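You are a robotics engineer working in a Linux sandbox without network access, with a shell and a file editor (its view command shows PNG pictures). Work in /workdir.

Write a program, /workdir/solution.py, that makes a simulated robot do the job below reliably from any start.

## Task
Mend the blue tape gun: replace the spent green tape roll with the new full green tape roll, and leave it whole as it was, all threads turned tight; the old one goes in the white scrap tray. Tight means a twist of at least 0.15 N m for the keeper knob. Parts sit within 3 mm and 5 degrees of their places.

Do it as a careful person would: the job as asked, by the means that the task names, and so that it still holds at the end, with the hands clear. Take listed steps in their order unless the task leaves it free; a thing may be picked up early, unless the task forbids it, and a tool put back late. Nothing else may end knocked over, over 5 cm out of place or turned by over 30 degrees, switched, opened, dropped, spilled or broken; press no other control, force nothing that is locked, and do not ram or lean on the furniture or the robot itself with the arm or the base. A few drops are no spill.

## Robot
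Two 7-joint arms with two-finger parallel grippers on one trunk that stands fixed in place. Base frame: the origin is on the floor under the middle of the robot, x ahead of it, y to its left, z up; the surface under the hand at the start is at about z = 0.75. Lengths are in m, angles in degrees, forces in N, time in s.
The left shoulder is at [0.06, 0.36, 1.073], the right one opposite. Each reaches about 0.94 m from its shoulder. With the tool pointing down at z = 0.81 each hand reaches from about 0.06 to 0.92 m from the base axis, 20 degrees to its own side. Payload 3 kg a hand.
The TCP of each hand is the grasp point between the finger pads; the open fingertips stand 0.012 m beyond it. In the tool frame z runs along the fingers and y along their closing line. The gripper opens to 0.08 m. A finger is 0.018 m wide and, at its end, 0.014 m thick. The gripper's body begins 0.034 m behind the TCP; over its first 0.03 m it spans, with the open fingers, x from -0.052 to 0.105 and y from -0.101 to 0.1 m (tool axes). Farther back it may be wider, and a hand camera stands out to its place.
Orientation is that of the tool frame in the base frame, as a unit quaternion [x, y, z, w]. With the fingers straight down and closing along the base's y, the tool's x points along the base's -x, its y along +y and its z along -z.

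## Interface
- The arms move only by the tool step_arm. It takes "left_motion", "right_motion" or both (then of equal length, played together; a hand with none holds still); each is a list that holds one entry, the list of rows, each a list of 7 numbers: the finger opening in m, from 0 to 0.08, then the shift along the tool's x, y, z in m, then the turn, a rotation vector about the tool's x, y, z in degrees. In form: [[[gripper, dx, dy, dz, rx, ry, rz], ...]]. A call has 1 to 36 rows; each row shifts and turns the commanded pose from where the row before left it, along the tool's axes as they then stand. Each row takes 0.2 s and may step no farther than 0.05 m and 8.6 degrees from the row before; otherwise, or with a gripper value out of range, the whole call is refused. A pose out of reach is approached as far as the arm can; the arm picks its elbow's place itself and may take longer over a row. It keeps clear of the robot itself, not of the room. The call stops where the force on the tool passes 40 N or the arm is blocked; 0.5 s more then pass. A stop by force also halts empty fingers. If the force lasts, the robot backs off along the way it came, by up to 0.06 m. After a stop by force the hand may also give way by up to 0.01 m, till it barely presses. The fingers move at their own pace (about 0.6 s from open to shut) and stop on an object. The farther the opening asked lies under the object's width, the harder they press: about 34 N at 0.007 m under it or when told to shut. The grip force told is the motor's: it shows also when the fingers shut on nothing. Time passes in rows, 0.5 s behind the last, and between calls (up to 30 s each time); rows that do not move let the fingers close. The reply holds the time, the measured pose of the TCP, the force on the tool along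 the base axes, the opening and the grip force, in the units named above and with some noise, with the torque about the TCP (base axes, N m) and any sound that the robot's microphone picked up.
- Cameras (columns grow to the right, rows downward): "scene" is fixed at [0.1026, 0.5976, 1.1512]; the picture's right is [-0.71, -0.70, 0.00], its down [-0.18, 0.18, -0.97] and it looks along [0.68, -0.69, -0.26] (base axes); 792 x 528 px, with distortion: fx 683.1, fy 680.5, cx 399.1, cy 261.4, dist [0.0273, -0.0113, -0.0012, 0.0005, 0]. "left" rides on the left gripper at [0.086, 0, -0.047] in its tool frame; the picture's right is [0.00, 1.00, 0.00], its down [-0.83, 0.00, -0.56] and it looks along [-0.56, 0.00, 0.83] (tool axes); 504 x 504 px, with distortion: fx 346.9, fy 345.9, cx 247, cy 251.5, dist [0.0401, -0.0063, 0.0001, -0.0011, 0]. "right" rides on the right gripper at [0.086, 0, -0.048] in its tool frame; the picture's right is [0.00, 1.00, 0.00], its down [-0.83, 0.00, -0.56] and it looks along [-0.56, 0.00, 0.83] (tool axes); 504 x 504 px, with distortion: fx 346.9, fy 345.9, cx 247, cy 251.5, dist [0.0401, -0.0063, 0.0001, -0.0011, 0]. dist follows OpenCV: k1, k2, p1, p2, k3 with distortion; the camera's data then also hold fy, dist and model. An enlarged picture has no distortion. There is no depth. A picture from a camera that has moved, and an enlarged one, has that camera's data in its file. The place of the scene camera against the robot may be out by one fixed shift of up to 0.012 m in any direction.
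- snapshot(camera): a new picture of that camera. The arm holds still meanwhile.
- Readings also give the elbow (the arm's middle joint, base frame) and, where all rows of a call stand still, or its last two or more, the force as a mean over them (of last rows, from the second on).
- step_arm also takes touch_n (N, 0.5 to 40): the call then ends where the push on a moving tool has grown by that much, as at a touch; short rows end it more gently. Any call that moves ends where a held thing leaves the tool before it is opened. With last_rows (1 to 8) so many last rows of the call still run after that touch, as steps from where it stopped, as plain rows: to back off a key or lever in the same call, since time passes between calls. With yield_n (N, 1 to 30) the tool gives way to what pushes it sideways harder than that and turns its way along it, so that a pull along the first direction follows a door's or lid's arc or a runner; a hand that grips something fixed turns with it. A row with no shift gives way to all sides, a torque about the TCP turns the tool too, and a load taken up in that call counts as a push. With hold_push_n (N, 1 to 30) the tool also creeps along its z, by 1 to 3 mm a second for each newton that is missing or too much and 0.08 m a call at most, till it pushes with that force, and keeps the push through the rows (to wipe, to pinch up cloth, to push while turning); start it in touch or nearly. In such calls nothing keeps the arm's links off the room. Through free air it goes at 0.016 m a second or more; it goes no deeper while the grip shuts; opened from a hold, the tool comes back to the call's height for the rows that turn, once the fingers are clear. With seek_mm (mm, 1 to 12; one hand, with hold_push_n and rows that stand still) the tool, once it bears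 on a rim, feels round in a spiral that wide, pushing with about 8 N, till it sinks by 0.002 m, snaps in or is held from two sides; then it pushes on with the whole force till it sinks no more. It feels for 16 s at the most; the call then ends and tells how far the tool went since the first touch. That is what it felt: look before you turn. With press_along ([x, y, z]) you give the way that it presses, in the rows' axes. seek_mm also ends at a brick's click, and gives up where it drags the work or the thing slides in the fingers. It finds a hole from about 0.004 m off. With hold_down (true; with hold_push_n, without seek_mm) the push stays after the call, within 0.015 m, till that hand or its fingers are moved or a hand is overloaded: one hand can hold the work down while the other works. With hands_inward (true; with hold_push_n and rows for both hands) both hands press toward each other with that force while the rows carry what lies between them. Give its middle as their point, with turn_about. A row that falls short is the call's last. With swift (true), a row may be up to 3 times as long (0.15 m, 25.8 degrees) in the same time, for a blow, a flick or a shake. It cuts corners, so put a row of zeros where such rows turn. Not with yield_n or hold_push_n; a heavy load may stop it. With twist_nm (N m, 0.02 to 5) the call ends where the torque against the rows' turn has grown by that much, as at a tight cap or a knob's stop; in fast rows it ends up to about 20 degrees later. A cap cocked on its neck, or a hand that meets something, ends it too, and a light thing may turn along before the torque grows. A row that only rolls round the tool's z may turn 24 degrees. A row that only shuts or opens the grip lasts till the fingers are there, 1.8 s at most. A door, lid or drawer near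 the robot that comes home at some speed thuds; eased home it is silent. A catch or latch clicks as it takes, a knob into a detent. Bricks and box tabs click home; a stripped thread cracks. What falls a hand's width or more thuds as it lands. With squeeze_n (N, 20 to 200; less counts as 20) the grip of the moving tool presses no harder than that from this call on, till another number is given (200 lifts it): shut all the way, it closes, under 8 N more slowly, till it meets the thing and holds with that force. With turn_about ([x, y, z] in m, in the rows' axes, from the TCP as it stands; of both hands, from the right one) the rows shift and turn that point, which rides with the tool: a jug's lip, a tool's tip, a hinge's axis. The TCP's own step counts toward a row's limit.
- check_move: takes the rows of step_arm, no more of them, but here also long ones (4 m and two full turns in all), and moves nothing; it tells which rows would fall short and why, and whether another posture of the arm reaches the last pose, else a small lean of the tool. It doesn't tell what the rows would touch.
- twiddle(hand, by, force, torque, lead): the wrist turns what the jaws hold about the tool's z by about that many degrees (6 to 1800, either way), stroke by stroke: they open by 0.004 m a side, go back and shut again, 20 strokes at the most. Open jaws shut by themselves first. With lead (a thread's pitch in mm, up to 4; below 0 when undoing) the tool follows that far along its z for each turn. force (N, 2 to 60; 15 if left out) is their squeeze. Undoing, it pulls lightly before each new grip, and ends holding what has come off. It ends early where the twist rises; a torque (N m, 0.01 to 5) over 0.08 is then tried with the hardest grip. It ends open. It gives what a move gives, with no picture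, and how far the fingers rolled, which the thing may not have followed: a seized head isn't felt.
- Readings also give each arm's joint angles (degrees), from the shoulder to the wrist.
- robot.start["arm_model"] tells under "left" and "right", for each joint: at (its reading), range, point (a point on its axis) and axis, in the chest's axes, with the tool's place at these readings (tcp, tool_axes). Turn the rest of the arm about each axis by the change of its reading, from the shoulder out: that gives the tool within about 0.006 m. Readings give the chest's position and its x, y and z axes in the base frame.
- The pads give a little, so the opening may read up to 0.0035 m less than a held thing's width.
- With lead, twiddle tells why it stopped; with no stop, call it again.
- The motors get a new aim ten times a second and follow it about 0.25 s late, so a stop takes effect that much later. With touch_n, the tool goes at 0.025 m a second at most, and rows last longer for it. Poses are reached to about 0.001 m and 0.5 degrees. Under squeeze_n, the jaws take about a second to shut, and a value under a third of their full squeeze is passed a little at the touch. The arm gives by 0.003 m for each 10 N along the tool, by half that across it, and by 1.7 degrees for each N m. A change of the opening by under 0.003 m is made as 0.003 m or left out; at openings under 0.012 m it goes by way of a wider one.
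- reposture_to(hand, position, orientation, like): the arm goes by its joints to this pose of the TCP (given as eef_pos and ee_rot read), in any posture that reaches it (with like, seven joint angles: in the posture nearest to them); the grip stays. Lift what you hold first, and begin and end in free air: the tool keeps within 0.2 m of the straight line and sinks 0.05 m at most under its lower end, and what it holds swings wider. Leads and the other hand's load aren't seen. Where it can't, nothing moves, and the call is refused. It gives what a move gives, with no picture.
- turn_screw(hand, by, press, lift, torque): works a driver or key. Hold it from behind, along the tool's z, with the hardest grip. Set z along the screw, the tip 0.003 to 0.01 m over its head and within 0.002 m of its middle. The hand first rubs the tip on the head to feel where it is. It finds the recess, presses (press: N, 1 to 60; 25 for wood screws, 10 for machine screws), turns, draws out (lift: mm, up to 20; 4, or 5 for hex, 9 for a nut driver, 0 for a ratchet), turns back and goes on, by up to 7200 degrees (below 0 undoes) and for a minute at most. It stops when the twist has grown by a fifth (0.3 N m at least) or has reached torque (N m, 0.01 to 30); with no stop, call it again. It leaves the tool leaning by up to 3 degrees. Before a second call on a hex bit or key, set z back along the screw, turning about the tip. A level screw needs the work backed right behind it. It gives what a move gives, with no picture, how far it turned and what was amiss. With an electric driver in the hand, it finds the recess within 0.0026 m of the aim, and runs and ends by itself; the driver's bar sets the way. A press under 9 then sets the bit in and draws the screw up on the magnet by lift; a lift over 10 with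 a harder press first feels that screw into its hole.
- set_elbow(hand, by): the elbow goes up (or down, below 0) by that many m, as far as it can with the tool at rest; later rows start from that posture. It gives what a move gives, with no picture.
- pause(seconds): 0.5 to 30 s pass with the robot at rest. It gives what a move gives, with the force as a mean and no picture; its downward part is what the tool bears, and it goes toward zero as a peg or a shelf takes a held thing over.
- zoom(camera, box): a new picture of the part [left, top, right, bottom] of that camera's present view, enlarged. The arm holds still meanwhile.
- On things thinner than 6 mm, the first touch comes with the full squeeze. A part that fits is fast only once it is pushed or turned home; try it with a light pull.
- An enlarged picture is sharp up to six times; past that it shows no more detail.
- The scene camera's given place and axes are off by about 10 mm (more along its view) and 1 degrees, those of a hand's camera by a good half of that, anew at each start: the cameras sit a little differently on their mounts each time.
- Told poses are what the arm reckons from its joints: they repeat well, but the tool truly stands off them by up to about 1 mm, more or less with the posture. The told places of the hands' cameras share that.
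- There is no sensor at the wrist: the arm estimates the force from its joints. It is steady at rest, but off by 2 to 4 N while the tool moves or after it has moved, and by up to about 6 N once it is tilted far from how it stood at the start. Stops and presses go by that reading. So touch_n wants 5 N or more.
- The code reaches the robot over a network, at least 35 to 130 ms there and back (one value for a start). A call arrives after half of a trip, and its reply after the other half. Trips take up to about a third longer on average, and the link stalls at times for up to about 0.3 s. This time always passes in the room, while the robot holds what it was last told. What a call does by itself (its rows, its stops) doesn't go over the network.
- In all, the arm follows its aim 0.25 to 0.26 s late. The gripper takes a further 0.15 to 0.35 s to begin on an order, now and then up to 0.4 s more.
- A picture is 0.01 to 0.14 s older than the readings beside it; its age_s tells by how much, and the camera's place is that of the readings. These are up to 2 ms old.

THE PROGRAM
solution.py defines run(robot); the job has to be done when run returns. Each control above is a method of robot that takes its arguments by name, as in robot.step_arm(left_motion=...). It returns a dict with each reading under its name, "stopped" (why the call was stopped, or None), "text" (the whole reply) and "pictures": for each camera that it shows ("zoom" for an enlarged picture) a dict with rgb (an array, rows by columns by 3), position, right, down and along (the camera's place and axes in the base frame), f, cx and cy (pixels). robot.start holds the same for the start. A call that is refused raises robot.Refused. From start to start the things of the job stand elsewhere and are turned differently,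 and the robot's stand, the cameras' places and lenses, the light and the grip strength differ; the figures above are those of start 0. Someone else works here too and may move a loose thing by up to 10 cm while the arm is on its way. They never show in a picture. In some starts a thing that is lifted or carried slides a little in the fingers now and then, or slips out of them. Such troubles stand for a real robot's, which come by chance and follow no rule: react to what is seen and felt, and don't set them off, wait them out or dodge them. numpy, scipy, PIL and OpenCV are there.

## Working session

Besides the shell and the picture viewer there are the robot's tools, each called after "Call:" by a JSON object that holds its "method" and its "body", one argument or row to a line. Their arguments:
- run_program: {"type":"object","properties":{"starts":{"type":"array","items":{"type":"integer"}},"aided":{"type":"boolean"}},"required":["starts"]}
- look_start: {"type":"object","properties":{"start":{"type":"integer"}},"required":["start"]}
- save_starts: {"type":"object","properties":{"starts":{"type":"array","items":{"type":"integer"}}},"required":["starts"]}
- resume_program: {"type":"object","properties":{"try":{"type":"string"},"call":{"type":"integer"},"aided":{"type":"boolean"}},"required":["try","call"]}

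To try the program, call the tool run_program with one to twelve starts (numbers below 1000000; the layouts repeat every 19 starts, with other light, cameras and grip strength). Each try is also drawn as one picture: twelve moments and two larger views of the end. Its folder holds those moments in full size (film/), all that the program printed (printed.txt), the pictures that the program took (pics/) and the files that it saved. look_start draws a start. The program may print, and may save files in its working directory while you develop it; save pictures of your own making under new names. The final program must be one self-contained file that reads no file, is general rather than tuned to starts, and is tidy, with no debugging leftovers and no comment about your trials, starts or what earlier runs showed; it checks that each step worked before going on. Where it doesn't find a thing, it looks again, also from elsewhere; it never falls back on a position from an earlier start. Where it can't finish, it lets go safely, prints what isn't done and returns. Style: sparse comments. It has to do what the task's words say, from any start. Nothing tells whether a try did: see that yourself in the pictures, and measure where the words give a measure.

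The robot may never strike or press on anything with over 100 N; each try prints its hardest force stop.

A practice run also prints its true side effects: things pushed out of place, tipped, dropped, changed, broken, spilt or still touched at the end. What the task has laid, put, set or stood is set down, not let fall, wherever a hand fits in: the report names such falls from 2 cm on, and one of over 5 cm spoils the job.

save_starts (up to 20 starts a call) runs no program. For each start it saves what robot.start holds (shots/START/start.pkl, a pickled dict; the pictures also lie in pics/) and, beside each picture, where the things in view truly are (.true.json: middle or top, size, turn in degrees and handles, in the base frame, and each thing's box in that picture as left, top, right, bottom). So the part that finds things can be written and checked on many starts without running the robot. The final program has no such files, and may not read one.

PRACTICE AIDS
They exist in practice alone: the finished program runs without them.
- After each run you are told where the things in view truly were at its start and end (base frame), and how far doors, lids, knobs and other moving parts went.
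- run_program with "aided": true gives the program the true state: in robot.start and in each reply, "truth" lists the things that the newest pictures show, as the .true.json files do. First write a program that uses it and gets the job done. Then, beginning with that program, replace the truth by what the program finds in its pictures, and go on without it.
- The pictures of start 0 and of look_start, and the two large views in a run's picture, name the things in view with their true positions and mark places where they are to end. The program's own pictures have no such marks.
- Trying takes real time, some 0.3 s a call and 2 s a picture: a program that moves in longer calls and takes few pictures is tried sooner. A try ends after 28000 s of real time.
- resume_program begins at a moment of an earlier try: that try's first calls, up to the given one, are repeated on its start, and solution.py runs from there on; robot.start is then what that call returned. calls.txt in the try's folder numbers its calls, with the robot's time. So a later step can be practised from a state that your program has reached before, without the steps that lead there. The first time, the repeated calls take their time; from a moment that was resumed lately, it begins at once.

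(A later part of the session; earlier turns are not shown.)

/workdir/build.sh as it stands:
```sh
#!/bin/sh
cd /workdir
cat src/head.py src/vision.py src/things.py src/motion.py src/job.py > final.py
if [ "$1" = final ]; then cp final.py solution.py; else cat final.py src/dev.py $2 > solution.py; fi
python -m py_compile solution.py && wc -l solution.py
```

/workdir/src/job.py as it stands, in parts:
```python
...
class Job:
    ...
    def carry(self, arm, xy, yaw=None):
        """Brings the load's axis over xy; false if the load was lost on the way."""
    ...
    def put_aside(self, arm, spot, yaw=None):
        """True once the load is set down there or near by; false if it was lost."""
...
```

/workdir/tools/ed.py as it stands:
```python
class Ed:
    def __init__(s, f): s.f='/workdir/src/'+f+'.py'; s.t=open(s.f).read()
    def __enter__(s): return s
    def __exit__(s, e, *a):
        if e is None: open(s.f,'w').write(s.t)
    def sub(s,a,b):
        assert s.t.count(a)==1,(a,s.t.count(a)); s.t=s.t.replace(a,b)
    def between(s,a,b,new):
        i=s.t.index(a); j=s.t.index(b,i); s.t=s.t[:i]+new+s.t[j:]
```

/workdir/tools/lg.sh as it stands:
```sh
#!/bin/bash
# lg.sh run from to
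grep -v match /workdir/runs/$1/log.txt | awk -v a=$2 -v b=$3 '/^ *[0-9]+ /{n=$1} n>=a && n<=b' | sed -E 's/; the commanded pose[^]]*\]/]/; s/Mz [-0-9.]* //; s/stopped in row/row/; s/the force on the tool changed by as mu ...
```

```bash
cd /workdir && for s in 109 111; do grep -n " repo " runs/032_start$s/log.txt | sed -E 's/ +/ /g' | cut -c1-330; done; tools/lg.sh 032_start106 86 200 150 | grep -E "look|pose|left the|sits|Fail" | cut -c1-170 | head -70
```

```text
55: 33 r repo t=57.2 [ 0.6598 -0.3599 1.0507] F [ 0.4 -0.2 1. ] Mz 0.01 gap 0.048 0.0 J-1,10,1,109,-0,62,0 {'position': [0.6599999999999999, -0.36, 1.05], 'orientation': [0.0, 1.0, 0.0, 0.0], 'like': [0, 12, 0, 105, 0, 65, 0]} [remove_knob/unscrew/grip_knob]
55: 33 r repo t=55.5 [ 0.6602 -0.36 1.0504] F [0.1 0.4 0.9] Mz -0.03 gap 0.048 0.0 J-1,10,1,109,-0,61,-0 {'position': [0.6599999999999999, -0.36, 1.05], 'orientation': [0.0, 1.0, 0.0, 0.0], 'like': [0, 12, 0, 105, 0, 65, 0]} [remove_knob/unscrew/grip_knob]
 87 look right [stand_up/study] B[.746 -.098 .792]0@-90 F[.827 .178 .774]0 K[.489 -.19 .76]0@-163 S[.728 -.383 .778]0 W[.726 -.384 .767]0
 pose 3 0.0413 [ 0.7275 -0.3826 0.7791] slant 4 way 4 share 0.82 score 0.196
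 pose 3 0.0503 [ 0.736 -0.3814 0.7843] slant 9 way -159 share 0.49 score 0.16
 89 look right [search] B[.746 -.098 .792]0@-90 F[.827 .178 .774]0 K[.489 -.19 .76]0@-163 S[.728 -.383 .778]0 W[.726 -.384 .767]0
 92 look left [stand_up/study/search] B[.746 -.098 .792]0@-90 F[.827 .178 .774]0 K[.489 -.19 .76]0@-163 S[.728 -.383 .778]0 W[.726 -.384 .767]0
 pose 1 0.0503 [0.8371 0.184 0.7737] slant 3 way 1 share 0.94 score 0.134
 94 look left [stand_up/study] B[.746 -.098 .792]0@-90 F[.827 .178 .774]0 K[.489 -.19 .76]0@-163 S[.728 -.383 .778]0 W[.726 -.384 .767]0
 96 look left [stand_up/study] B[.746 -.098 .792]0@-90 F[.827 .178 .774]0 K[.489 -.19 .76]0@-163 S[.728 -.383 .778]0 W[.726 -.384 .767]0
 98 look left [stand_up/study] B[.746 -.098 .792]0@-90 F[.827 .178 .774]0 K[.489 -.19 .76]0@-163 S[.728 -.383 .778]0 W[.726 -.384 .767]0
 pose 3 0.0503 [0.8289 0.1797 0.7766] slant 2 way -37 share 0.94 score 0.584
 pose 3 0.0413 [0.8203 0.1843 0.7789] slant 12 way -30 share 0.90 score 0.298
100 look left [stand_up/pick] B[.746 -.098 .792]0@-90 F[.827 .178 .774]0 K[.489 -.19 .76]0@-163 S[.728 -.383 .778]0 W[.726 -.384 .767]0
102 look left [stand_up/pick] B[.746 -.098 .792]0@-90 F[.827 .178 .774]0 K[.489 -.19 .76]0@-163 S[.728 -.383 .778]0 W[.726 -.384 .767]0
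106 l step t=333.1 [0.784 0.1893 0.8835] F [0. 0.4 0.6] gap 0.0 24.4 J6,48,11,75,-10,58,-85 ['row 8 (left hand): the held thing left the tool] [stand_
109 look left [stand_up/study/search] B[.746 -.098 .792]0@-90 F[.76 .193 .774]0 K[.489 -.19 .76]0@-163 S[.728 -.383 .778]0 W[.726 -.384 .767]0
 pose 1 0.0503 [0.7629 0.1938 0.7776] slant 3 way 15 share 0.97 score 0.154
111 look left [stand_up/study] B[.746 -.098 .792]0@-90 F[.76 .193 .774]0 K[.489 -.19 .76]0@-163 S[.728 -.383 .778]0 W[.726 -.384 .767]0
113 look left [stand_up/study] B[.746 -.098 .792]0@-90 F[.76 .193 .774]0 K[.489 -.19 .76]0@-163 S[.728 -.383 .778]0 W[.726 -.384 .767]0
115 look left [stand_up/study] B[.746 -.098 .792]0@-90 F[.76 .193 .774]0 K[.489 -.19 .76]0@-163 S[.728 -.383 .778]0 W[.726 -.384 .767]0
 pose 3 0.0503 [0.7605 0.1948 0.7782] slant 4 way -31 share 0.94 score 0.62
 pose 3 0.0413 [0.751 0.1982 0.7791] slant 14 way -25 share 0.89 score 0.317
117 look left [stand_up/pick] B[.746 -.098 .792]0@-90 F[.76 .193 .774]0 K[.489 -.19 .76]0@-163 S[.728 -.383 .778]0 W[.726 -.384 .767]0
119 look left [stand_up/pick] B[.746 -.098 .792]0@-90 F[.8 .214 .774]0 K[.489 -.19 .76]0@-163 S[.728 -.383 .778]0 W[.726 -.384 .767]0
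122 look left [stand_up/pick] B[.746 -.098 .792]0@-90 F[.848 .239 .774]0 K[.489 -.19 .76]0@-163 S[.728 -.383 .778]0 W[.726 -.384 .767]0
124 look left [stand_up/pick] B[.746 -.098 .792]0@-90 F[.848 .239 .774]0 K[.489 -.19 .76]0@-163 S[.728 -.383 .778]0 W[.726 -.384 .767]0
126 look left [stand_up/pick] B[.746 -.098 .792]0@-90 F[.848 .239 .774]0 K[.489 -.19 .76]0@-163 S[.728 -.383 .778]0 W[.726 -.384 .767]0
130 l step t=366.3 [0.805 0.2464 0.8555] F [0.1 0.1 2. ] gap 0.0 23.6 J2,52,10,71,-10,57,-86 ['row 6 (left hand): the held thing left the tool] [stand
134 look left [stand_up/study/search] B[.746 -.098 .792]0@-90 F[.842 .24 .774]0 K[.489 -.19 .76]0@-163 S[.728 -.383 .778]0 W[.726 -.384 .767]0
 pose 1 0.0503 [0.8436 0.2434 0.7784] slant 4 way -63 share 0.95 score 0.147
136 look left [stand_up/study] B[.746 -.098 .792]0@-90 F[.842 .24 .774]0 K[.489 -.19 .76]0@-163 S[.728 -.383 .778]0 W[.726 -.384 .767]0
138 look left [stand_up/study] B[.746 -.098 .792]0@-90 F[.842 .24 .774]0 K[.489 -.19 .76]0@-163 S[.728 -.383 .778]0 W[.726 -.384 .767]0
140 look left [stand_up/study] B[.746 -.098 .792]0@-90 F[.842 .24 .774]0 K[.489 -.19 .76]0@-163 S[.728 -.383 .778]0 W[.726 -.384 .767]0
 pose 3 0.0503 [0.8432 0.2429 0.777 ] slant 3 way -9 share 0.95 score 0.604
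 pose 3 0.0413 [0.8332 0.246 0.7794] slant 13 way -21 share 0.89 score 0.311
142 look left [stand_up/pick] B[.746 -.098 .792]0@-90 F[.842 .24 .774]0 K[.489 -.19 .76]0@-163 S[.728 -.383 .778]0 W[.726 -.384 .767]0
144 look left [stand_up/pick] B[.746 -.098 .792]0@-90 F[.842 .24 .774]0 K[.489 -.19 .76]0@-163 S[.728 -.383 .778]0 W[.726 -.384 .767]0
157 look right [sight_hub] B[.746 -.098 .792]0@-90 F[.498 -.059 .774]0 K[.489 -.19 .76]0@-163 S[.728 -.383 .778]0 W[.726 -.384 .767]0
160 look right [pick] B[.746 -.098 .792]0@-90 F[.498 -.059 .774]0 K[.489 -.19 .76]0@-163 S[.728 -.383 .778]0 W[.726 -.384 .767]0
162 look right [pick] B[.746 -.098 .792]0@-90 F[.498 -.059 .774]0 K[.489 -.19 .76]0@-163 S[.728 -.383 .778]0 W[.726 -.384 .767]0
168 look right [slide_on_hub/sits_square] B[.746 -.098 .792]0@-90 F[.705 -.165 .869]0 K[.489 -.19 .76]0@-163 S[.728 -.383 .778]0 W[.726 -.384 .767]0
 sits_square True [-0.0001 -0.0444 -0.0069]
170 look right [slide_on_hub] B[.746 -.098 .792]0@-90 F[.705 -.165 .868]0 K[.489 -.19 .76]0@-163 S[.728 -.383 .778]0 W[.726 -.384 .767]0
177 look right [seat_roll/sight/sight_hub] B[.745 -.098 .792]0@-91 F[.706 -.164 .787]0 K[.489 -.19 .76]0@-163 S[.728 -.383 .778]0 W[.726 -.384 .767]0
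180 look right [steady_gun/locate_gun/search] B[.745 -.098 .792]0@-91 F[.706 -.164 .787]0 K[.489 -.19 .76]0@-163 S[.728 -.383 .778]0 W[.726 -.384 .767
189 look right [sight/sight_hub] B[.745 -.098 .792]0@-91 F[.706 -.164 .787]0 K[.489 -.19 .76]0@-163 S[.728 -.383 .778]0 W[.726 -.384 .767]0
193 look right [pick_knob/pick] B[.745 -.098 .792]0@-91 F[.706 -.164 .787]0 K[.489 -.19 .76]0@-163 S[.728 -.383 .778]0 W[.726 -.384 .767]0
195 look right [pick_knob/pick] B[.745 -.098 .792]0@-91 F[.706 -.164 .787]0 K[.489 -.19 .76]0@-163 S[.728 -.383 .778]0 W[.726 -.384 .767]0
```

```bash
cd /workdir && python - <<'E'
import sys; sys.path.insert(0,'tools')
from ed import Ed
with Ed('job') as e:
    e.sub("""        for _ in range(4):
            if self.put_aside(self.right""","""        for _ in range(8):
            if self.put_aside(self.right""")
    e.sub("""        for _ in range(6):
            if self.carry(arm, tray""","""        for _ in range(8):
            if self.carry(arm, tray""")
    e.sub("for attempt in range(6):","for attempt in range(8):")
E
./build.sh
```

```text
1233 solution.py
```

Call:
{"method": "run_program", "body": {
  "starts": [105,113,114,115,116,117,118,119],
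  "aided": true
}}

```text
start 105: the program ran to its end; ended at 606 s after 193 calls; force stops 0; side effects: none; picture: runs/033_start105/film.png
truly, at the start (base frame, m): blue tape gun middle [0.706, -0.043, 0.792], turned -89.0 degrees; full green tape roll middle [0.799, 0.297, 0.774], turned -135.0 degrees; keeper knob middle [0.669, -0.111, 0.822], turned -89.0 degrees; spent green tape roll middle [0.669, -0.111, 0.787], turned -89.0 degrees; white scrap tray top [0.586, -0.293, 0.754], turned -94.0 degrees; ball of used tape middle [0.632, 0.225, 0.762], turned -40.0 degrees; ball of used tape middle [0.552, 0.285, 0.762], turned -90.0 degrees; empty tape core middle [0.588, 0.39, 0.774], turned -50.0 degrees; ball of used tape middle [0.578, 0.135, 0.762], turned 10.0 degrees; white scrap tray middle [0.586, -0.293, 0.767], turned -94.0 degrees; marker pen middle [0.565, 0.02, 0.759], turned -86.0 degrees
truly, at the end (base frame, m): blue tape gun middle [0.698, -0.051, 0.792], turned -91.0 degrees; full green tape roll middle [0.659, -0.118, 0.787], turned -175.0 degrees; keeper knob middle [0.659, -0.118, 0.822], turned -166.0 degrees; spent green tape roll middle [0.592, -0.293, 0.778], turned -88.0 degrees; empty tape core middle [0.588, 0.39, 0.774], turned -50.0 degrees; ball of used tape middle [0.552, 0.285, 0.762], turned -90.0 degrees; ball of used tape middle [0.632, 0.225, 0.762], turned -40.0 degrees; white scrap tray middle [0.586, -0.293, 0.767], turned -94.0 degrees; ball of used tape middle [0.578, 0.135, 0.762], turned 10.0 degrees; half used brown tape roll middle [0.597, 0.645, 0.774], turned -90.0 degrees
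truly, parts that move: tape turns from 0 (shut) to 75 (open) degrees: 0 at the start, 0 to 0 on the way, 0 at the end; tape turns from 0 (shut) to 75 (open) degrees: 0 at the start, 0 to 0 on the way, 0 at the end; tape gun brake nut turns from 0 (shut) to 180 (open) degrees: 0 at the start, 0 to 0 on the way, 0 at the end; tape turns from 0 (shut) to 75 (open) degrees: 0 at the start, 0 to 0 on the way, 0 at the end; tape turns from 0 (shut) to 75 (open) degrees: 0 at the start, 0 to 0 on the way, 0 at the end; tape turns from 0 (shut) to 75 (open) degrees: 0 at the start, 0 to 0 on the way, 0 at the end; tape turns from 0 (shut) to 75 (open) degrees: 0 at the start, 0 to 0 on the way, 0 at the end; tape turns from 0 (shut) to 75 (open) degrees: 0 at the start, 0 to 0 on the way, 0 at the end

start 113: the program ran to its end; ended at 630 s after 211 calls; force stops 0; side effects: none; picture: runs/033_start113/film.png
truly, at the start (base frame, m): blue tape gun middle [0.636, 0.003, 0.792], turned -87.0 degrees; full green tape roll middle [0.743, 0.407, 0.774], turned -65.0 degrees; keeper knob middle [0.601, -0.067, 0.822], turned -87.0 degrees; spent green tape roll middle [0.601, -0.067, 0.787], turned -87.0 degrees; white scrap tray top [0.528, -0.251, 0.754], turned -67.0 degrees; white scrap tray middle [0.528, -0.251, 0.767], turned -67.0 degrees; ball of used tape middle [0.528, 0.235, 0.762], turned 10.0 degrees; ball of used tape middle [0.582, 0.325, 0.762], turned -40.0 degrees; marker pen middle [0.515, 0.12, 0.759], turned -86.0 degrees; ball of used tape middle [0.502, 0.385, 0.762], turned -90.0 degrees; empty tape core middle [0.538, 0.49, 0.774], turned -50.0 degrees; tape middle [0.843, -0.176, 0.774], turned to 0.0 degrees (shut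 0.0, open 75.0); tape middle [0.845, -0.188, 0.774], turned to 0.0 degrees (shut 0.0, open 75.0); tape middle [0.844, -0.163, 0.774], turned to 0.0 degrees (shut 0.0, open 75.0); tape middle [0.849, -0.152, 0.774], turned to 0.0 degrees (shut 0.0, open 75.0); tape middle [0.857, -0.142, 0.774], turned to 0.0 degrees (shut 0.0, open 75.0)
truly, at the end (base frame, m): blue tape gun middle [0.681, 0.003, 0.792], turned -98.0 degrees; full green tape roll middle [0.635, -0.059, 0.787], turned -123.0 degrees; keeper knob middle [0.634, -0.059, 0.822], turned -157.0 degrees; spent green tape roll middle [0.536, -0.252, 0.778], turned -89.0 degrees; ball of used tape middle [0.502, 0.385, 0.762], turned -90.0 degrees; empty tape core middle [0.538, 0.49, 0.774], turned -50.0 degrees; ball of used tape middle [0.582, 0.325, 0.762], turned -40.0 degrees; ball of used tape middle [0.528, 0.235, 0.762], turned 10.0 degrees; white scrap tray middle [0.528, -0.251, 0.767], turned -67.0 degrees; marker pen middle [0.515, 0.12, 0.759], turned -86.0 degrees
truly, parts that move: tape turns from 0 (shut) to 75 (open) degrees: 0 at the start, 0 to 0 on the way, 0 at the end; tape turns from 0 (shut) to 75 (open) degrees: 0 at the start, 0 to 0 on the way, 0 at the end; tape turns from 0 (shut) to 75 (open) degrees: 0 at the start, 0 to 0 on the way, 0 at the end; tape turns from 0 (shut) to 75 (open) degrees: 0 at the start, 0 to 0 on the way, 0 at the end; tape turns from 0 (shut) to 75 (open) degrees: 0 at the start, 0 to 0 on the way, 0 at the end; tape turns from 0 (shut) to 75 (open) degrees: 0 at the start, 0 to 0 on the way, 0 at the end; tape turns from 0 (shut) to 75 (open) degrees: 0 at the start, 0 to 0 on the way, 0 at the end; tape turns from 0 (shut) to 75 (open) degrees: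 0 at the start, 0 to 0 on the way, 0 at the end

start 114: the program ran to its end; ended at 664 s after 224 calls; force stops 0; side effects: none; picture: runs/033_start114/film.png
truly, at the start (base frame, m): blue tape gun middle [0.741, -0.011, 0.792], turned -91.0 degrees; full green tape roll middle [0.863, 0.311, 0.774], turned 111.0 degrees; keeper knob middle [0.702, -0.077, 0.822], turned -91.0 degrees; spent green tape roll middle [0.702, -0.077, 0.787], turned -91.0 degrees; white scrap tray top [0.659, -0.278, 0.754], turned -101.0 degrees; ball of used tape middle [0.602, 0.335, 0.762], turned -90.0 degrees; ball of used tape middle [0.628, 0.185, 0.762], turned 10.0 degrees; ball of used tape middle [0.682, 0.275, 0.762], turned -40.0 degrees; marker pen middle [0.615, 0.07, 0.759], turned -86.0 degrees; empty tape core middle [0.638, 0.44, 0.774], turned -50.0 degrees; white scrap tray middle [0.659, -0.278, 0.767], turned -101.0 degrees
truly, at the end (base frame, m): blue tape gun middle [0.734, -0.02, 0.792], turned -92.0 degrees; full green tape roll middle [0.694, -0.087, 0.787], turned 70.0 degrees; keeper knob middle [0.694, -0.086, 0.822], turned -176.0 degrees; spent green tape roll middle [0.665, -0.277, 0.778], turned -91.0 degrees; white scrap tray top [0.659, -0.278, 0.754], turned -101.0 degrees; ball of used tape middle [0.602, 0.335, 0.762], turned -90.0 degrees; empty tape core middle [0.638, 0.44, 0.774], turned -50.0 degrees; ball of used tape middle [0.682, 0.275, 0.762], turned -40.0 degrees; ball of used tape middle [0.628, 0.185, 0.762], turned 10.0 degrees; white scrap tray middle [0.659, -0.278, 0.767], turned -101.0 degrees; marker pen middle [0.615, 0.07, 0.759], turned -86.0 degrees
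truly, parts that move: tape turns from 0 (shut) to 75 (open) degrees: 0 at the start, 0 to 0 on the way, 0 at the end; tape turns from 0 (shut) to 75 (open) degrees: 0 at the start, 0 to 0 on the way, 0 at the end; tape turns from 0 (shut) to 75 (open) degrees: 0 at the start, 0 to 0 on the way, 0 at the end; tape gun brake nut turns from 0 (shut) to 180 (open) degrees: 0 at the start, 0 to 0 on the way, 0 at the end; tape turns from 0 (shut) to 75 (open) degrees: 0 at the start, 0 to 0 on the way, 0 at the end; tape turns from 0 (shut) to 75 (open) degrees: 0 at the start, 0 to 0 on the way, 0 at the end; tape turns from 0 (shut) to 75 (open) degrees: 0 at the start, 0 to 0 on the way, 0 at the end; tape turns from 0 (shut) to 75 (open) degrees: 0 at the start, 0 to 0 on the way, 0 at the end

start 115: the program ran to its end; ended at 642 s after 207 calls; force stops 0; side effects: none; picture: runs/033_start115/film.png
truly, at the start (base frame, m): blue tape gun middle [0.793, -0.078, 0.792], turned -84.0 degrees; full green tape roll middle [0.898, 0.238, 0.774], turned -100.0 degrees; keeper knob middle [0.762, -0.149, 0.822], turned -84.0 degrees; spent green tape roll middle [0.762, -0.149, 0.787], turned -84.0 degrees; white scrap tray top [0.714, -0.323, 0.754], turned -98.0 degrees; white scrap tray middle [0.714, -0.323, 0.767], turned -98.0 degrees; ball of used tape middle [0.678, 0.135, 0.762], turned 10.0 degrees; marker pen middle [0.665, 0.02, 0.759], turned -86.0 degrees; ball of used tape middle [0.732, 0.225, 0.762], turned -40.0 degrees; ball of used tape middle [0.652, 0.285, 0.762], turned -90.0 degrees; empty tape core middle [0.688, 0.39, 0.774], turned -50.0 degrees
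truly, at the end (base frame, m): blue tape gun middle [0.791, -0.083, 0.792], turned -84.0 degrees; full green tape roll middle [0.761, -0.155, 0.787], turned -124.0 degrees; keeper knob middle [0.76, -0.154, 0.822], turned -110.0 degrees; spent green tape roll middle [0.72, -0.323, 0.778], turned -83.0 degrees; white scrap tray top [0.714, -0.323, 0.754], turned -98.0 degrees; empty tape core middle [0.688, 0.39, 0.774], turned -50.0 degrees; ball of used tape middle [0.652, 0.285, 0.762], turned -90.0 degrees; ball of used tape middle [0.732, 0.225, 0.762], turned -40.0 degrees; ball of used tape middle [0.678, 0.135, 0.762], turned 10.0 degrees; white scrap tray middle [0.714, -0.323, 0.767], turned -98.0 degrees; half used brown tape roll middle [0.697, 0.645, 0.774], turned -90.0 degrees
truly, parts that move: tape turns from 0 (shut) to 75 (open) degrees: 0 at the start, 0 to 0 on the way, 0 at the end; tape turns from 0 (shut) to 75 (open) degrees: 0 at the start, 0 to 0 on the way, 0 at the end; tape turns from 0 (shut) to 75 (open) degrees: 0 at the start, 0 to 0 on the way, 0 at the end; tape turns from 0 (shut) to 75 (open) degrees: 0 at the start, 0 to 0 on the way, 0 at the end; tape turns from 0 (shut) to 75 (open) degrees: 0 at the start, 0 to 0 on the way, 0 at the end; tape gun brake nut turns from 0 (shut) to 180 (open) degrees: 0 at the start, 0 to 0 on the way, 0 at the end; tape gun hub turns from 0 (shut) to 360 (open) degrees: -0 at the start, -0 to -0 on the way, -0 at the end; tape turns from 0 (shut) to 75 (open) degrees: 0 at the start, 0 to 0 on the way, 0 at the end

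start 116: the program ran to its end; ended at 624 s after 200 calls; force stops 0; side effects: none; picture: runs/033_start116/film.png
truly, at the start (base frame, m): blue tape gun middle [0.639, -0.027, 0.792], turned -89.0 degrees; full green tape roll middle [0.677, 0.27, 0.774], turned -85.0 degrees; keeper knob middle [0.601, -0.095, 0.822], turned -89.0 degrees; spent green tape roll middle [0.601, -0.095, 0.787], turned -89.0 degrees; white scrap tray top [0.555, -0.298, 0.754], turned -69.0 degrees; white scrap tray middle [0.555, -0.298, 0.767], turned -69.0 degrees; ball of used tape middle [0.528, 0.185, 0.762], turned 10.0 degrees; ball of used tape middle [0.502, 0.335, 0.762], turned -90.0 degrees; ball of used tape middle [0.582, 0.275, 0.762], turned -40.0 degrees; marker pen middle [0.515, 0.07, 0.759], turned -86.0 degrees; empty tape core middle [0.538, 0.44, 0.774], turned -50.0 degrees; tape middle [0.843, -0.226, 0.774], turned to 0.0 degrees (shut 0.0, open 75.0); tape middle [0.844, -0.213, 0.774], turned to 0.0 degrees (shut 0.0, open 75.0); tape middle [0.845, -0.238, 0.774], turned to 0.0 degrees (shut 0.0, open 75.0); tape middle [0.849, -0.201, 0.774], turned to 0.0 degrees (shut 0.0, open 75.0); tape middle [0.851, -0.249, 0.774], turned to 0.0 degrees (shut 0.0, open 75.0)
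truly, at the end (base frame, m): blue tape gun middle [0.63, -0.035, 0.792], turned -94.0 degrees; full green tape roll middle [0.587, -0.099, 0.787], turned -133.0 degrees; keeper knob middle [0.587, -0.1, 0.822], turned -145.0 degrees; spent green tape roll middle [0.561, -0.299, 0.778], turned -89.0 degrees; white scrap tray top [0.555, -0.298, 0.754], turned -69.0 degrees; empty tape core middle [0.538, 0.44, 0.774], turned -50.0 degrees; ball of used tape middle [0.502, 0.335, 0.762], turned -90.0 degrees; ball of used tape middle [0.582, 0.275, 0.762], turned -40.0 degrees; ball of used tape middle [0.528, 0.185, 0.762], turned 10.0 degrees; white scrap tray middle [0.555, -0.298, 0.767], turned -69.0 degrees; half used brown tape roll middle [0.547, 0.695, 0.774], turned -90.0 degrees; marker pen middle [0.515, 0.07, 0.759], turned -86.0 degrees
truly, parts that move: tape turns from 0 (shut) to 75 (open) degrees: 0 at the start, 0 to 0 on the way, 0 at the end; tape turns from 0 (shut) to 75 (open) degrees: 0 at the start, 0 to 0 on the way, 0 at the end; tape turns from 0 (shut) to 75 (open) degrees: 0 at the start, 0 to 0 on the way, 0 at the end; tape turns from 0 (shut) to 75 (open) degrees: 0 at the start, 0 to 0 on the way, 0 at the end; tape turns from 0 (shut) to 75 (open) degrees: 0 at the start, 0 to 0 on the way, 0 at the end; tape turns from 0 (shut) to 75 (open) degrees: 0 at the start, 0 to 0 on the way, 0 at the end; tape turns from 0 (shut) to 75 (open) degrees: 0 at the start, 0 to 0 on the way, 0 at the end; tape turns from 0 (shut) to 75 (open) degrees: 0 at the start, 0 to 0 on the way, 0 at the end

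start 117: the program ran to its end; ended at 625 s after 208 calls; force stops 0; side effects: none; picture: runs/033_start117/film.png
truly, at the start (base frame, m): blue tape gun middle [0.686, -0.08, 0.792], turned -91.0 degrees; full green tape roll middle [0.75, 0.282, 0.774], turned -75.0 degrees; keeper knob middle [0.647, -0.146, 0.822], turned -91.0 degrees; spent green tape roll middle [0.647, -0.146, 0.787], turned -91.0 degrees; white scrap tray top [0.622, -0.357, 0.754], turned -115.0 degrees; ball of used tape middle [0.578, 0.135, 0.762], turned 10.0 degrees; ball of used tape middle [0.632, 0.225, 0.762], turned -40.0 degrees; ball of used tape middle [0.552, 0.285, 0.762], turned -90.0 degrees; marker pen middle [0.565, 0.02, 0.759], turned -86.0 degrees; empty tape core middle [0.588, 0.39, 0.774], turned -50.0 degrees; white scrap tray middle [0.622, -0.357, 0.767], turned -115.0 degrees
truly, at the end (base frame, m): blue tape gun middle [0.679, -0.091, 0.792], turned -95.0 degrees; full green tape roll middle [0.636, -0.155, 0.787], turned -127.0 degrees; keeper knob middle [0.636, -0.155, 0.822], turned -150.0 degrees; spent green tape roll middle [0.626, -0.356, 0.778], turned -92.0 degrees; empty tape core middle [0.588, 0.39, 0.774], turned -50.0 degrees; ball of used tape middle [0.552, 0.285, 0.762], turned -90.0 degrees; ball of used tape middle [0.632, 0.225, 0.762], turned -40.0 degrees; white scrap tray middle [0.622, -0.357, 0.767], turned -115.0 degrees; ball of used tape middle [0.578, 0.135, 0.762], turned 10.0 degrees; half used brown tape roll middle [0.597, 0.645, 0.774], turned -90.0 degrees
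truly, parts that move: tape turns from 0 (shut) to 75 (open) degrees: 0 at the start, 0 to 0 on the way, 0 at the end; tape turns from 0 (shut) to 75 (open) degrees: 0 at the start, 0 to 0 on the way, 0 at the end; tape turns from 0 (shut) to 75 (open) degrees: 0 at the start, 0 to 0 on the way, 0 at the end; tape turns from 0 (shut) to 75 (open) degrees: 0 at the start, 0 to 0 on the way, 0 at the end; tape turns from 0 (shut) to 75 (open) degrees: 0 at the start, 0 to 0 on the way, 0 at the end; tape turns from 0 (shut) to 75 (open) degrees: 0 at the start, 0 to 0 on the way, 0 at the end; tape gun brake nut turns from 0 (shut) to 180 (open) degrees: 0 at the start, 0 to 0 on the way, 0 at the end; tape turns from 0 (shut) to 75 (open) degrees: 0 at the start, 0 to 0 on the way, 0 at the end

start 118: the program ran to its end; ended at 621 s after 200 calls; force stops 0; side effects: none; picture: runs/033_start118/film.png
truly, at the start (base frame, m): blue tape gun middle [0.7, 0.057, 0.792], turned -89.0 degrees; full green tape roll middle [0.778, 0.301, 0.774], turned 22.0 degrees; keeper knob middle [0.664, -0.011, 0.822], turned -89.0 degrees; spent green tape roll middle [0.664, -0.011, 0.787], turned -89.0 degrees; white scrap tray top [0.583, -0.268, 0.754], turned -73.0 degrees; white scrap tray middle [0.583, -0.268, 0.767], turned -73.0 degrees; ball of used tape middle [0.578, 0.185, 0.762], turned 10.0 degrees; ball of used tape middle [0.632, 0.275, 0.762], turned -40.0 degrees; ball of used tape middle [0.552, 0.335, 0.762], turned -90.0 degrees; marker pen middle [0.565, 0.07, 0.759], turned -86.0 degrees; tape middle [0.893, -0.226, 0.774], turned to 0.0 degrees (shut 0.0, open 75.0); tape middle [0.895, -0.238, 0.774], turned to 0.0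 degrees (shut 0.0, open 75.0); tape middle [0.894, -0.213, 0.774], turned to 0.0 degrees (shut 0.0, open 75.0); tape middle [0.901, -0.249, 0.774], turned to 0.0 degrees (shut 0.0, open 75.0); tape middle [0.899, -0.202, 0.774], turned to 0.0 degrees (shut 0.0, open 75.0); tape middle [0.909, -0.259, 0.774], turned to 0.0 degrees (shut 0.0, open 75.0)
truly, at the end (base frame, m): blue tape gun middle [0.692, 0.05, 0.792], turned -92.0 degrees; full green tape roll middle [0.652, -0.016, 0.787], turned -20.0 degrees; keeper knob middle [0.652, -0.017, 0.822], turned -149.0 degrees; spent green tape roll middle [0.594, -0.268, 0.778], turned -87.0 degrees; white scrap tray top [0.583, -0.268, 0.754], turned -73.0 degrees; ball of used tape middle [0.552, 0.335, 0.762], turned -90.0 degrees; empty tape core middle [0.588, 0.44, 0.774], turned -50.0 degrees; ball of used tape middle [0.632, 0.275, 0.762], turned -40.0 degrees; ball of used tape middle [0.578, 0.185, 0.762], turned 10.0 degrees; white scrap tray middle [0.583, -0.268, 0.767], turned -73.0 degrees; half used brown tape roll middle [0.597, 0.695, 0.774], turned -90.0 degrees; marker pen middle [0.565, 0.07, 0.759], turned -86.0 degrees
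truly, parts that move: tape turns from 0 (shut) to 75 (open) degrees: 0 at the start, 0 to 0 on the way, 0 at the end; tape turns from 0 (shut) to 75 (open) degrees: 0 at the start, 0 to 0 on the way, 0 at the end; tape turns from 0 (shut) to 75 (open) degrees: 0 at the start, 0 to 0 on the way, 0 at the end; tape turns from 0 (shut) to 75 (open) degrees: 0 at the start, 0 to 0 on the way, 0 at the end; tape turns from 0 (shut) to 75 (open) degrees: 0 at the start, 0 to 0 on the way, 0 at the end; tape turns from 0 (shut) to 75 (open) degrees: 0 at the start, 0 to 0 on the way, 0 at the end; tape turns from 0 (shut) to 75 (open) degrees: 0 at the start, 0 to 0 on the way, 0 at the end; tape turns from 0 (shut) to 75 (open) degrees: 0 at the start, 0 to 0 on the way, 0 at the end

start 119: the program ran to its end; ended at 618 s after 201 calls; force stops 0; side effects: none; picture: runs/033_start119/film.png
truly, at the start (base frame, m): blue tape gun middle [0.654, 0.039, 0.792], turned -90.0 degrees; full green tape roll middle [0.715, 0.376, 0.774], turned 27.0 degrees; keeper knob middle [0.616, -0.029, 0.822], turned -90.0 degrees; spent green tape roll middle [0.616, -0.029, 0.787], turned -90.0 degrees; white scrap tray top [0.529, -0.249, 0.754], turned -72.0 degrees; white scrap tray middle [0.529, -0.249, 0.767], turned -72.0 degrees; ball of used tape middle [0.582, 0.325, 0.762], turned -40.0 degrees; ball of used tape middle [0.528, 0.235, 0.762], turned 10.0 degrees; ball of used tape middle [0.502, 0.385, 0.762], turned -90.0 degrees; empty tape core middle [0.538, 0.49, 0.774], turned -50.0 degrees; marker pen middle [0.515, 0.12, 0.759], turned -86.0 degrees
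truly, at the end (base frame, m): blue tape gun middle [0.65, 0.033, 0.792], turned -91.0 degrees; full green tape roll middle [0.613, -0.035, 0.787], turned -26.0 degrees; keeper knob middle [0.611, -0.034, 0.822], turned -143.0 degrees; spent green tape roll middle [0.535, -0.252, 0.778], turned -89.0 degrees; white scrap tray top [0.529, -0.249, 0.754], turned -72.0 degrees; ball of used tape middle [0.502, 0.385, 0.762], turned -90.0 degrees; empty tape core middle [0.538, 0.49, 0.774], turned -50.0 degrees; ball of used tape middle [0.582, 0.325, 0.762], turned -40.0 degrees; ball of used tape middle [0.528, 0.235, 0.762], turned 10.0 degrees; white scrap tray middle [0.529, -0.249, 0.767], turned -72.0 degrees; marker pen middle [0.515, 0.12, 0.759], turned -86.0 degrees
truly, parts that move: tape turns from 0 (shut) to 75 (open) degrees: 0 at the start, 0 to 0 on the way, 0 at the end; tape turns from 0 (shut) to 75 (open) degrees: 0 at the start, 0 to 0 on the way, 0 at the end; tape turns from 0 (shut) to 75 (open) degrees: 0 at the start, 0 to 0 on the way, 0 at the end; tape turns from 0 (shut) to 75 (open) degrees: 0 at the start, 0 to 0 on the way, 0 at the end; tape turns from 0 (shut) to 75 (open) degrees: 0 at the start, 0 to 0 on the way, 0 at the end; tape turns from 0 (shut) to 75 (open) degrees: 0 at the start, 0 to 0 on the way, 0 at the end; tape turns from 0 (shut) to 75 (open) degrees: 0 at the start, 0 to 0 on the way, 0 at the end; tape turns from 0 (shut) to 75 (open) degrees: 0 at the start, 0 to 0 on the way, 0 at the end
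```

```bash
cd /workdir && ./build.sh final && wc -l solution.py && awk 'length>120' solution.py | head && grep -n "#" solution.py | head -80 && grep -n "print\|open(\|import" solution.py
```

```text
1176 solution.py
1176 solution.py
36:# ---------------------------------------------------------------- pictures
104:# ---------------------------------------------------------------- shapes seen from above
152:# ---------------------------------------------------------------- round edges
250:# ---------------------------------------------------------------- round things in any pose
296:# ---------------------------------------------------------------- the things of the job
298:WIDTH = 0.048                   # of a roll
299:FLANGE_Z = TABLE + 0.013        # the gun lies on its side, hub upward
301:DISC_Z = TABLE + 0.064          # top of the knob's disc when tight
302:THREAD = 0.0076                 # how far the knob travels on its thread
303:PITCH = 1.25                    # mm
304:HANDLE = (0.0445, 0.178)        # where to hold the gun, in its own axes from the hub
305:TALL = [(0, 0), (0.08, -0.02), (0.1, 0.03), (0.03, 0.085), (0.07, 0.085)]   # its high parts, likewise
315:    height: float               # of that face over what the part stands on
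316:    arm_out: float              # the grip's distance from the axis
317:    grip_up: float              # the grip's height over that face
318:    thick: float                # between the pads
322:    share: float = 0.35         # of its rims that must show
458:# ---------------------------------------------------------------- arms
462:REACH = 0.775                   # from the shoulder, with the tool straight down
463:CLEAR_Z = TABLE + 0.135         # from here up a hand and its load pass over everything
481:        self.load, self.offset = None, np.zeros(3)      # the part held, and its place in the tool's axes
652:# ---------------------------------------------------------------- the job
654:TIGHT = 0.27                    # N m
655:SQUEEZE = 28                    # N; the pads slip on the knob before its thread is harmed
658:# Views for calibration: shift along the tool's y, height over the knob, turn against the gun.
667:        self.seen = {}          # where parts were last seen or put
671:    # ---- getting about and finding things
758:    # ---- steadying the gun
768:            # The wrist leans away from the hub to leave room for the right hand.
787:    # ---- picking up and putting down
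895:    # ---- the knob
1025:    # ---- the rolls
1:from dataclasses import dataclass
3:import cv2
4:import numpy as np
5:from scipy.optimize import least_squares
6:from scipy.spatial.transform import Rotation as Rot
1174:        print(f"Stopped: {trouble}. Not done: {'; '.join(name for name, _ in steps)}.")
```

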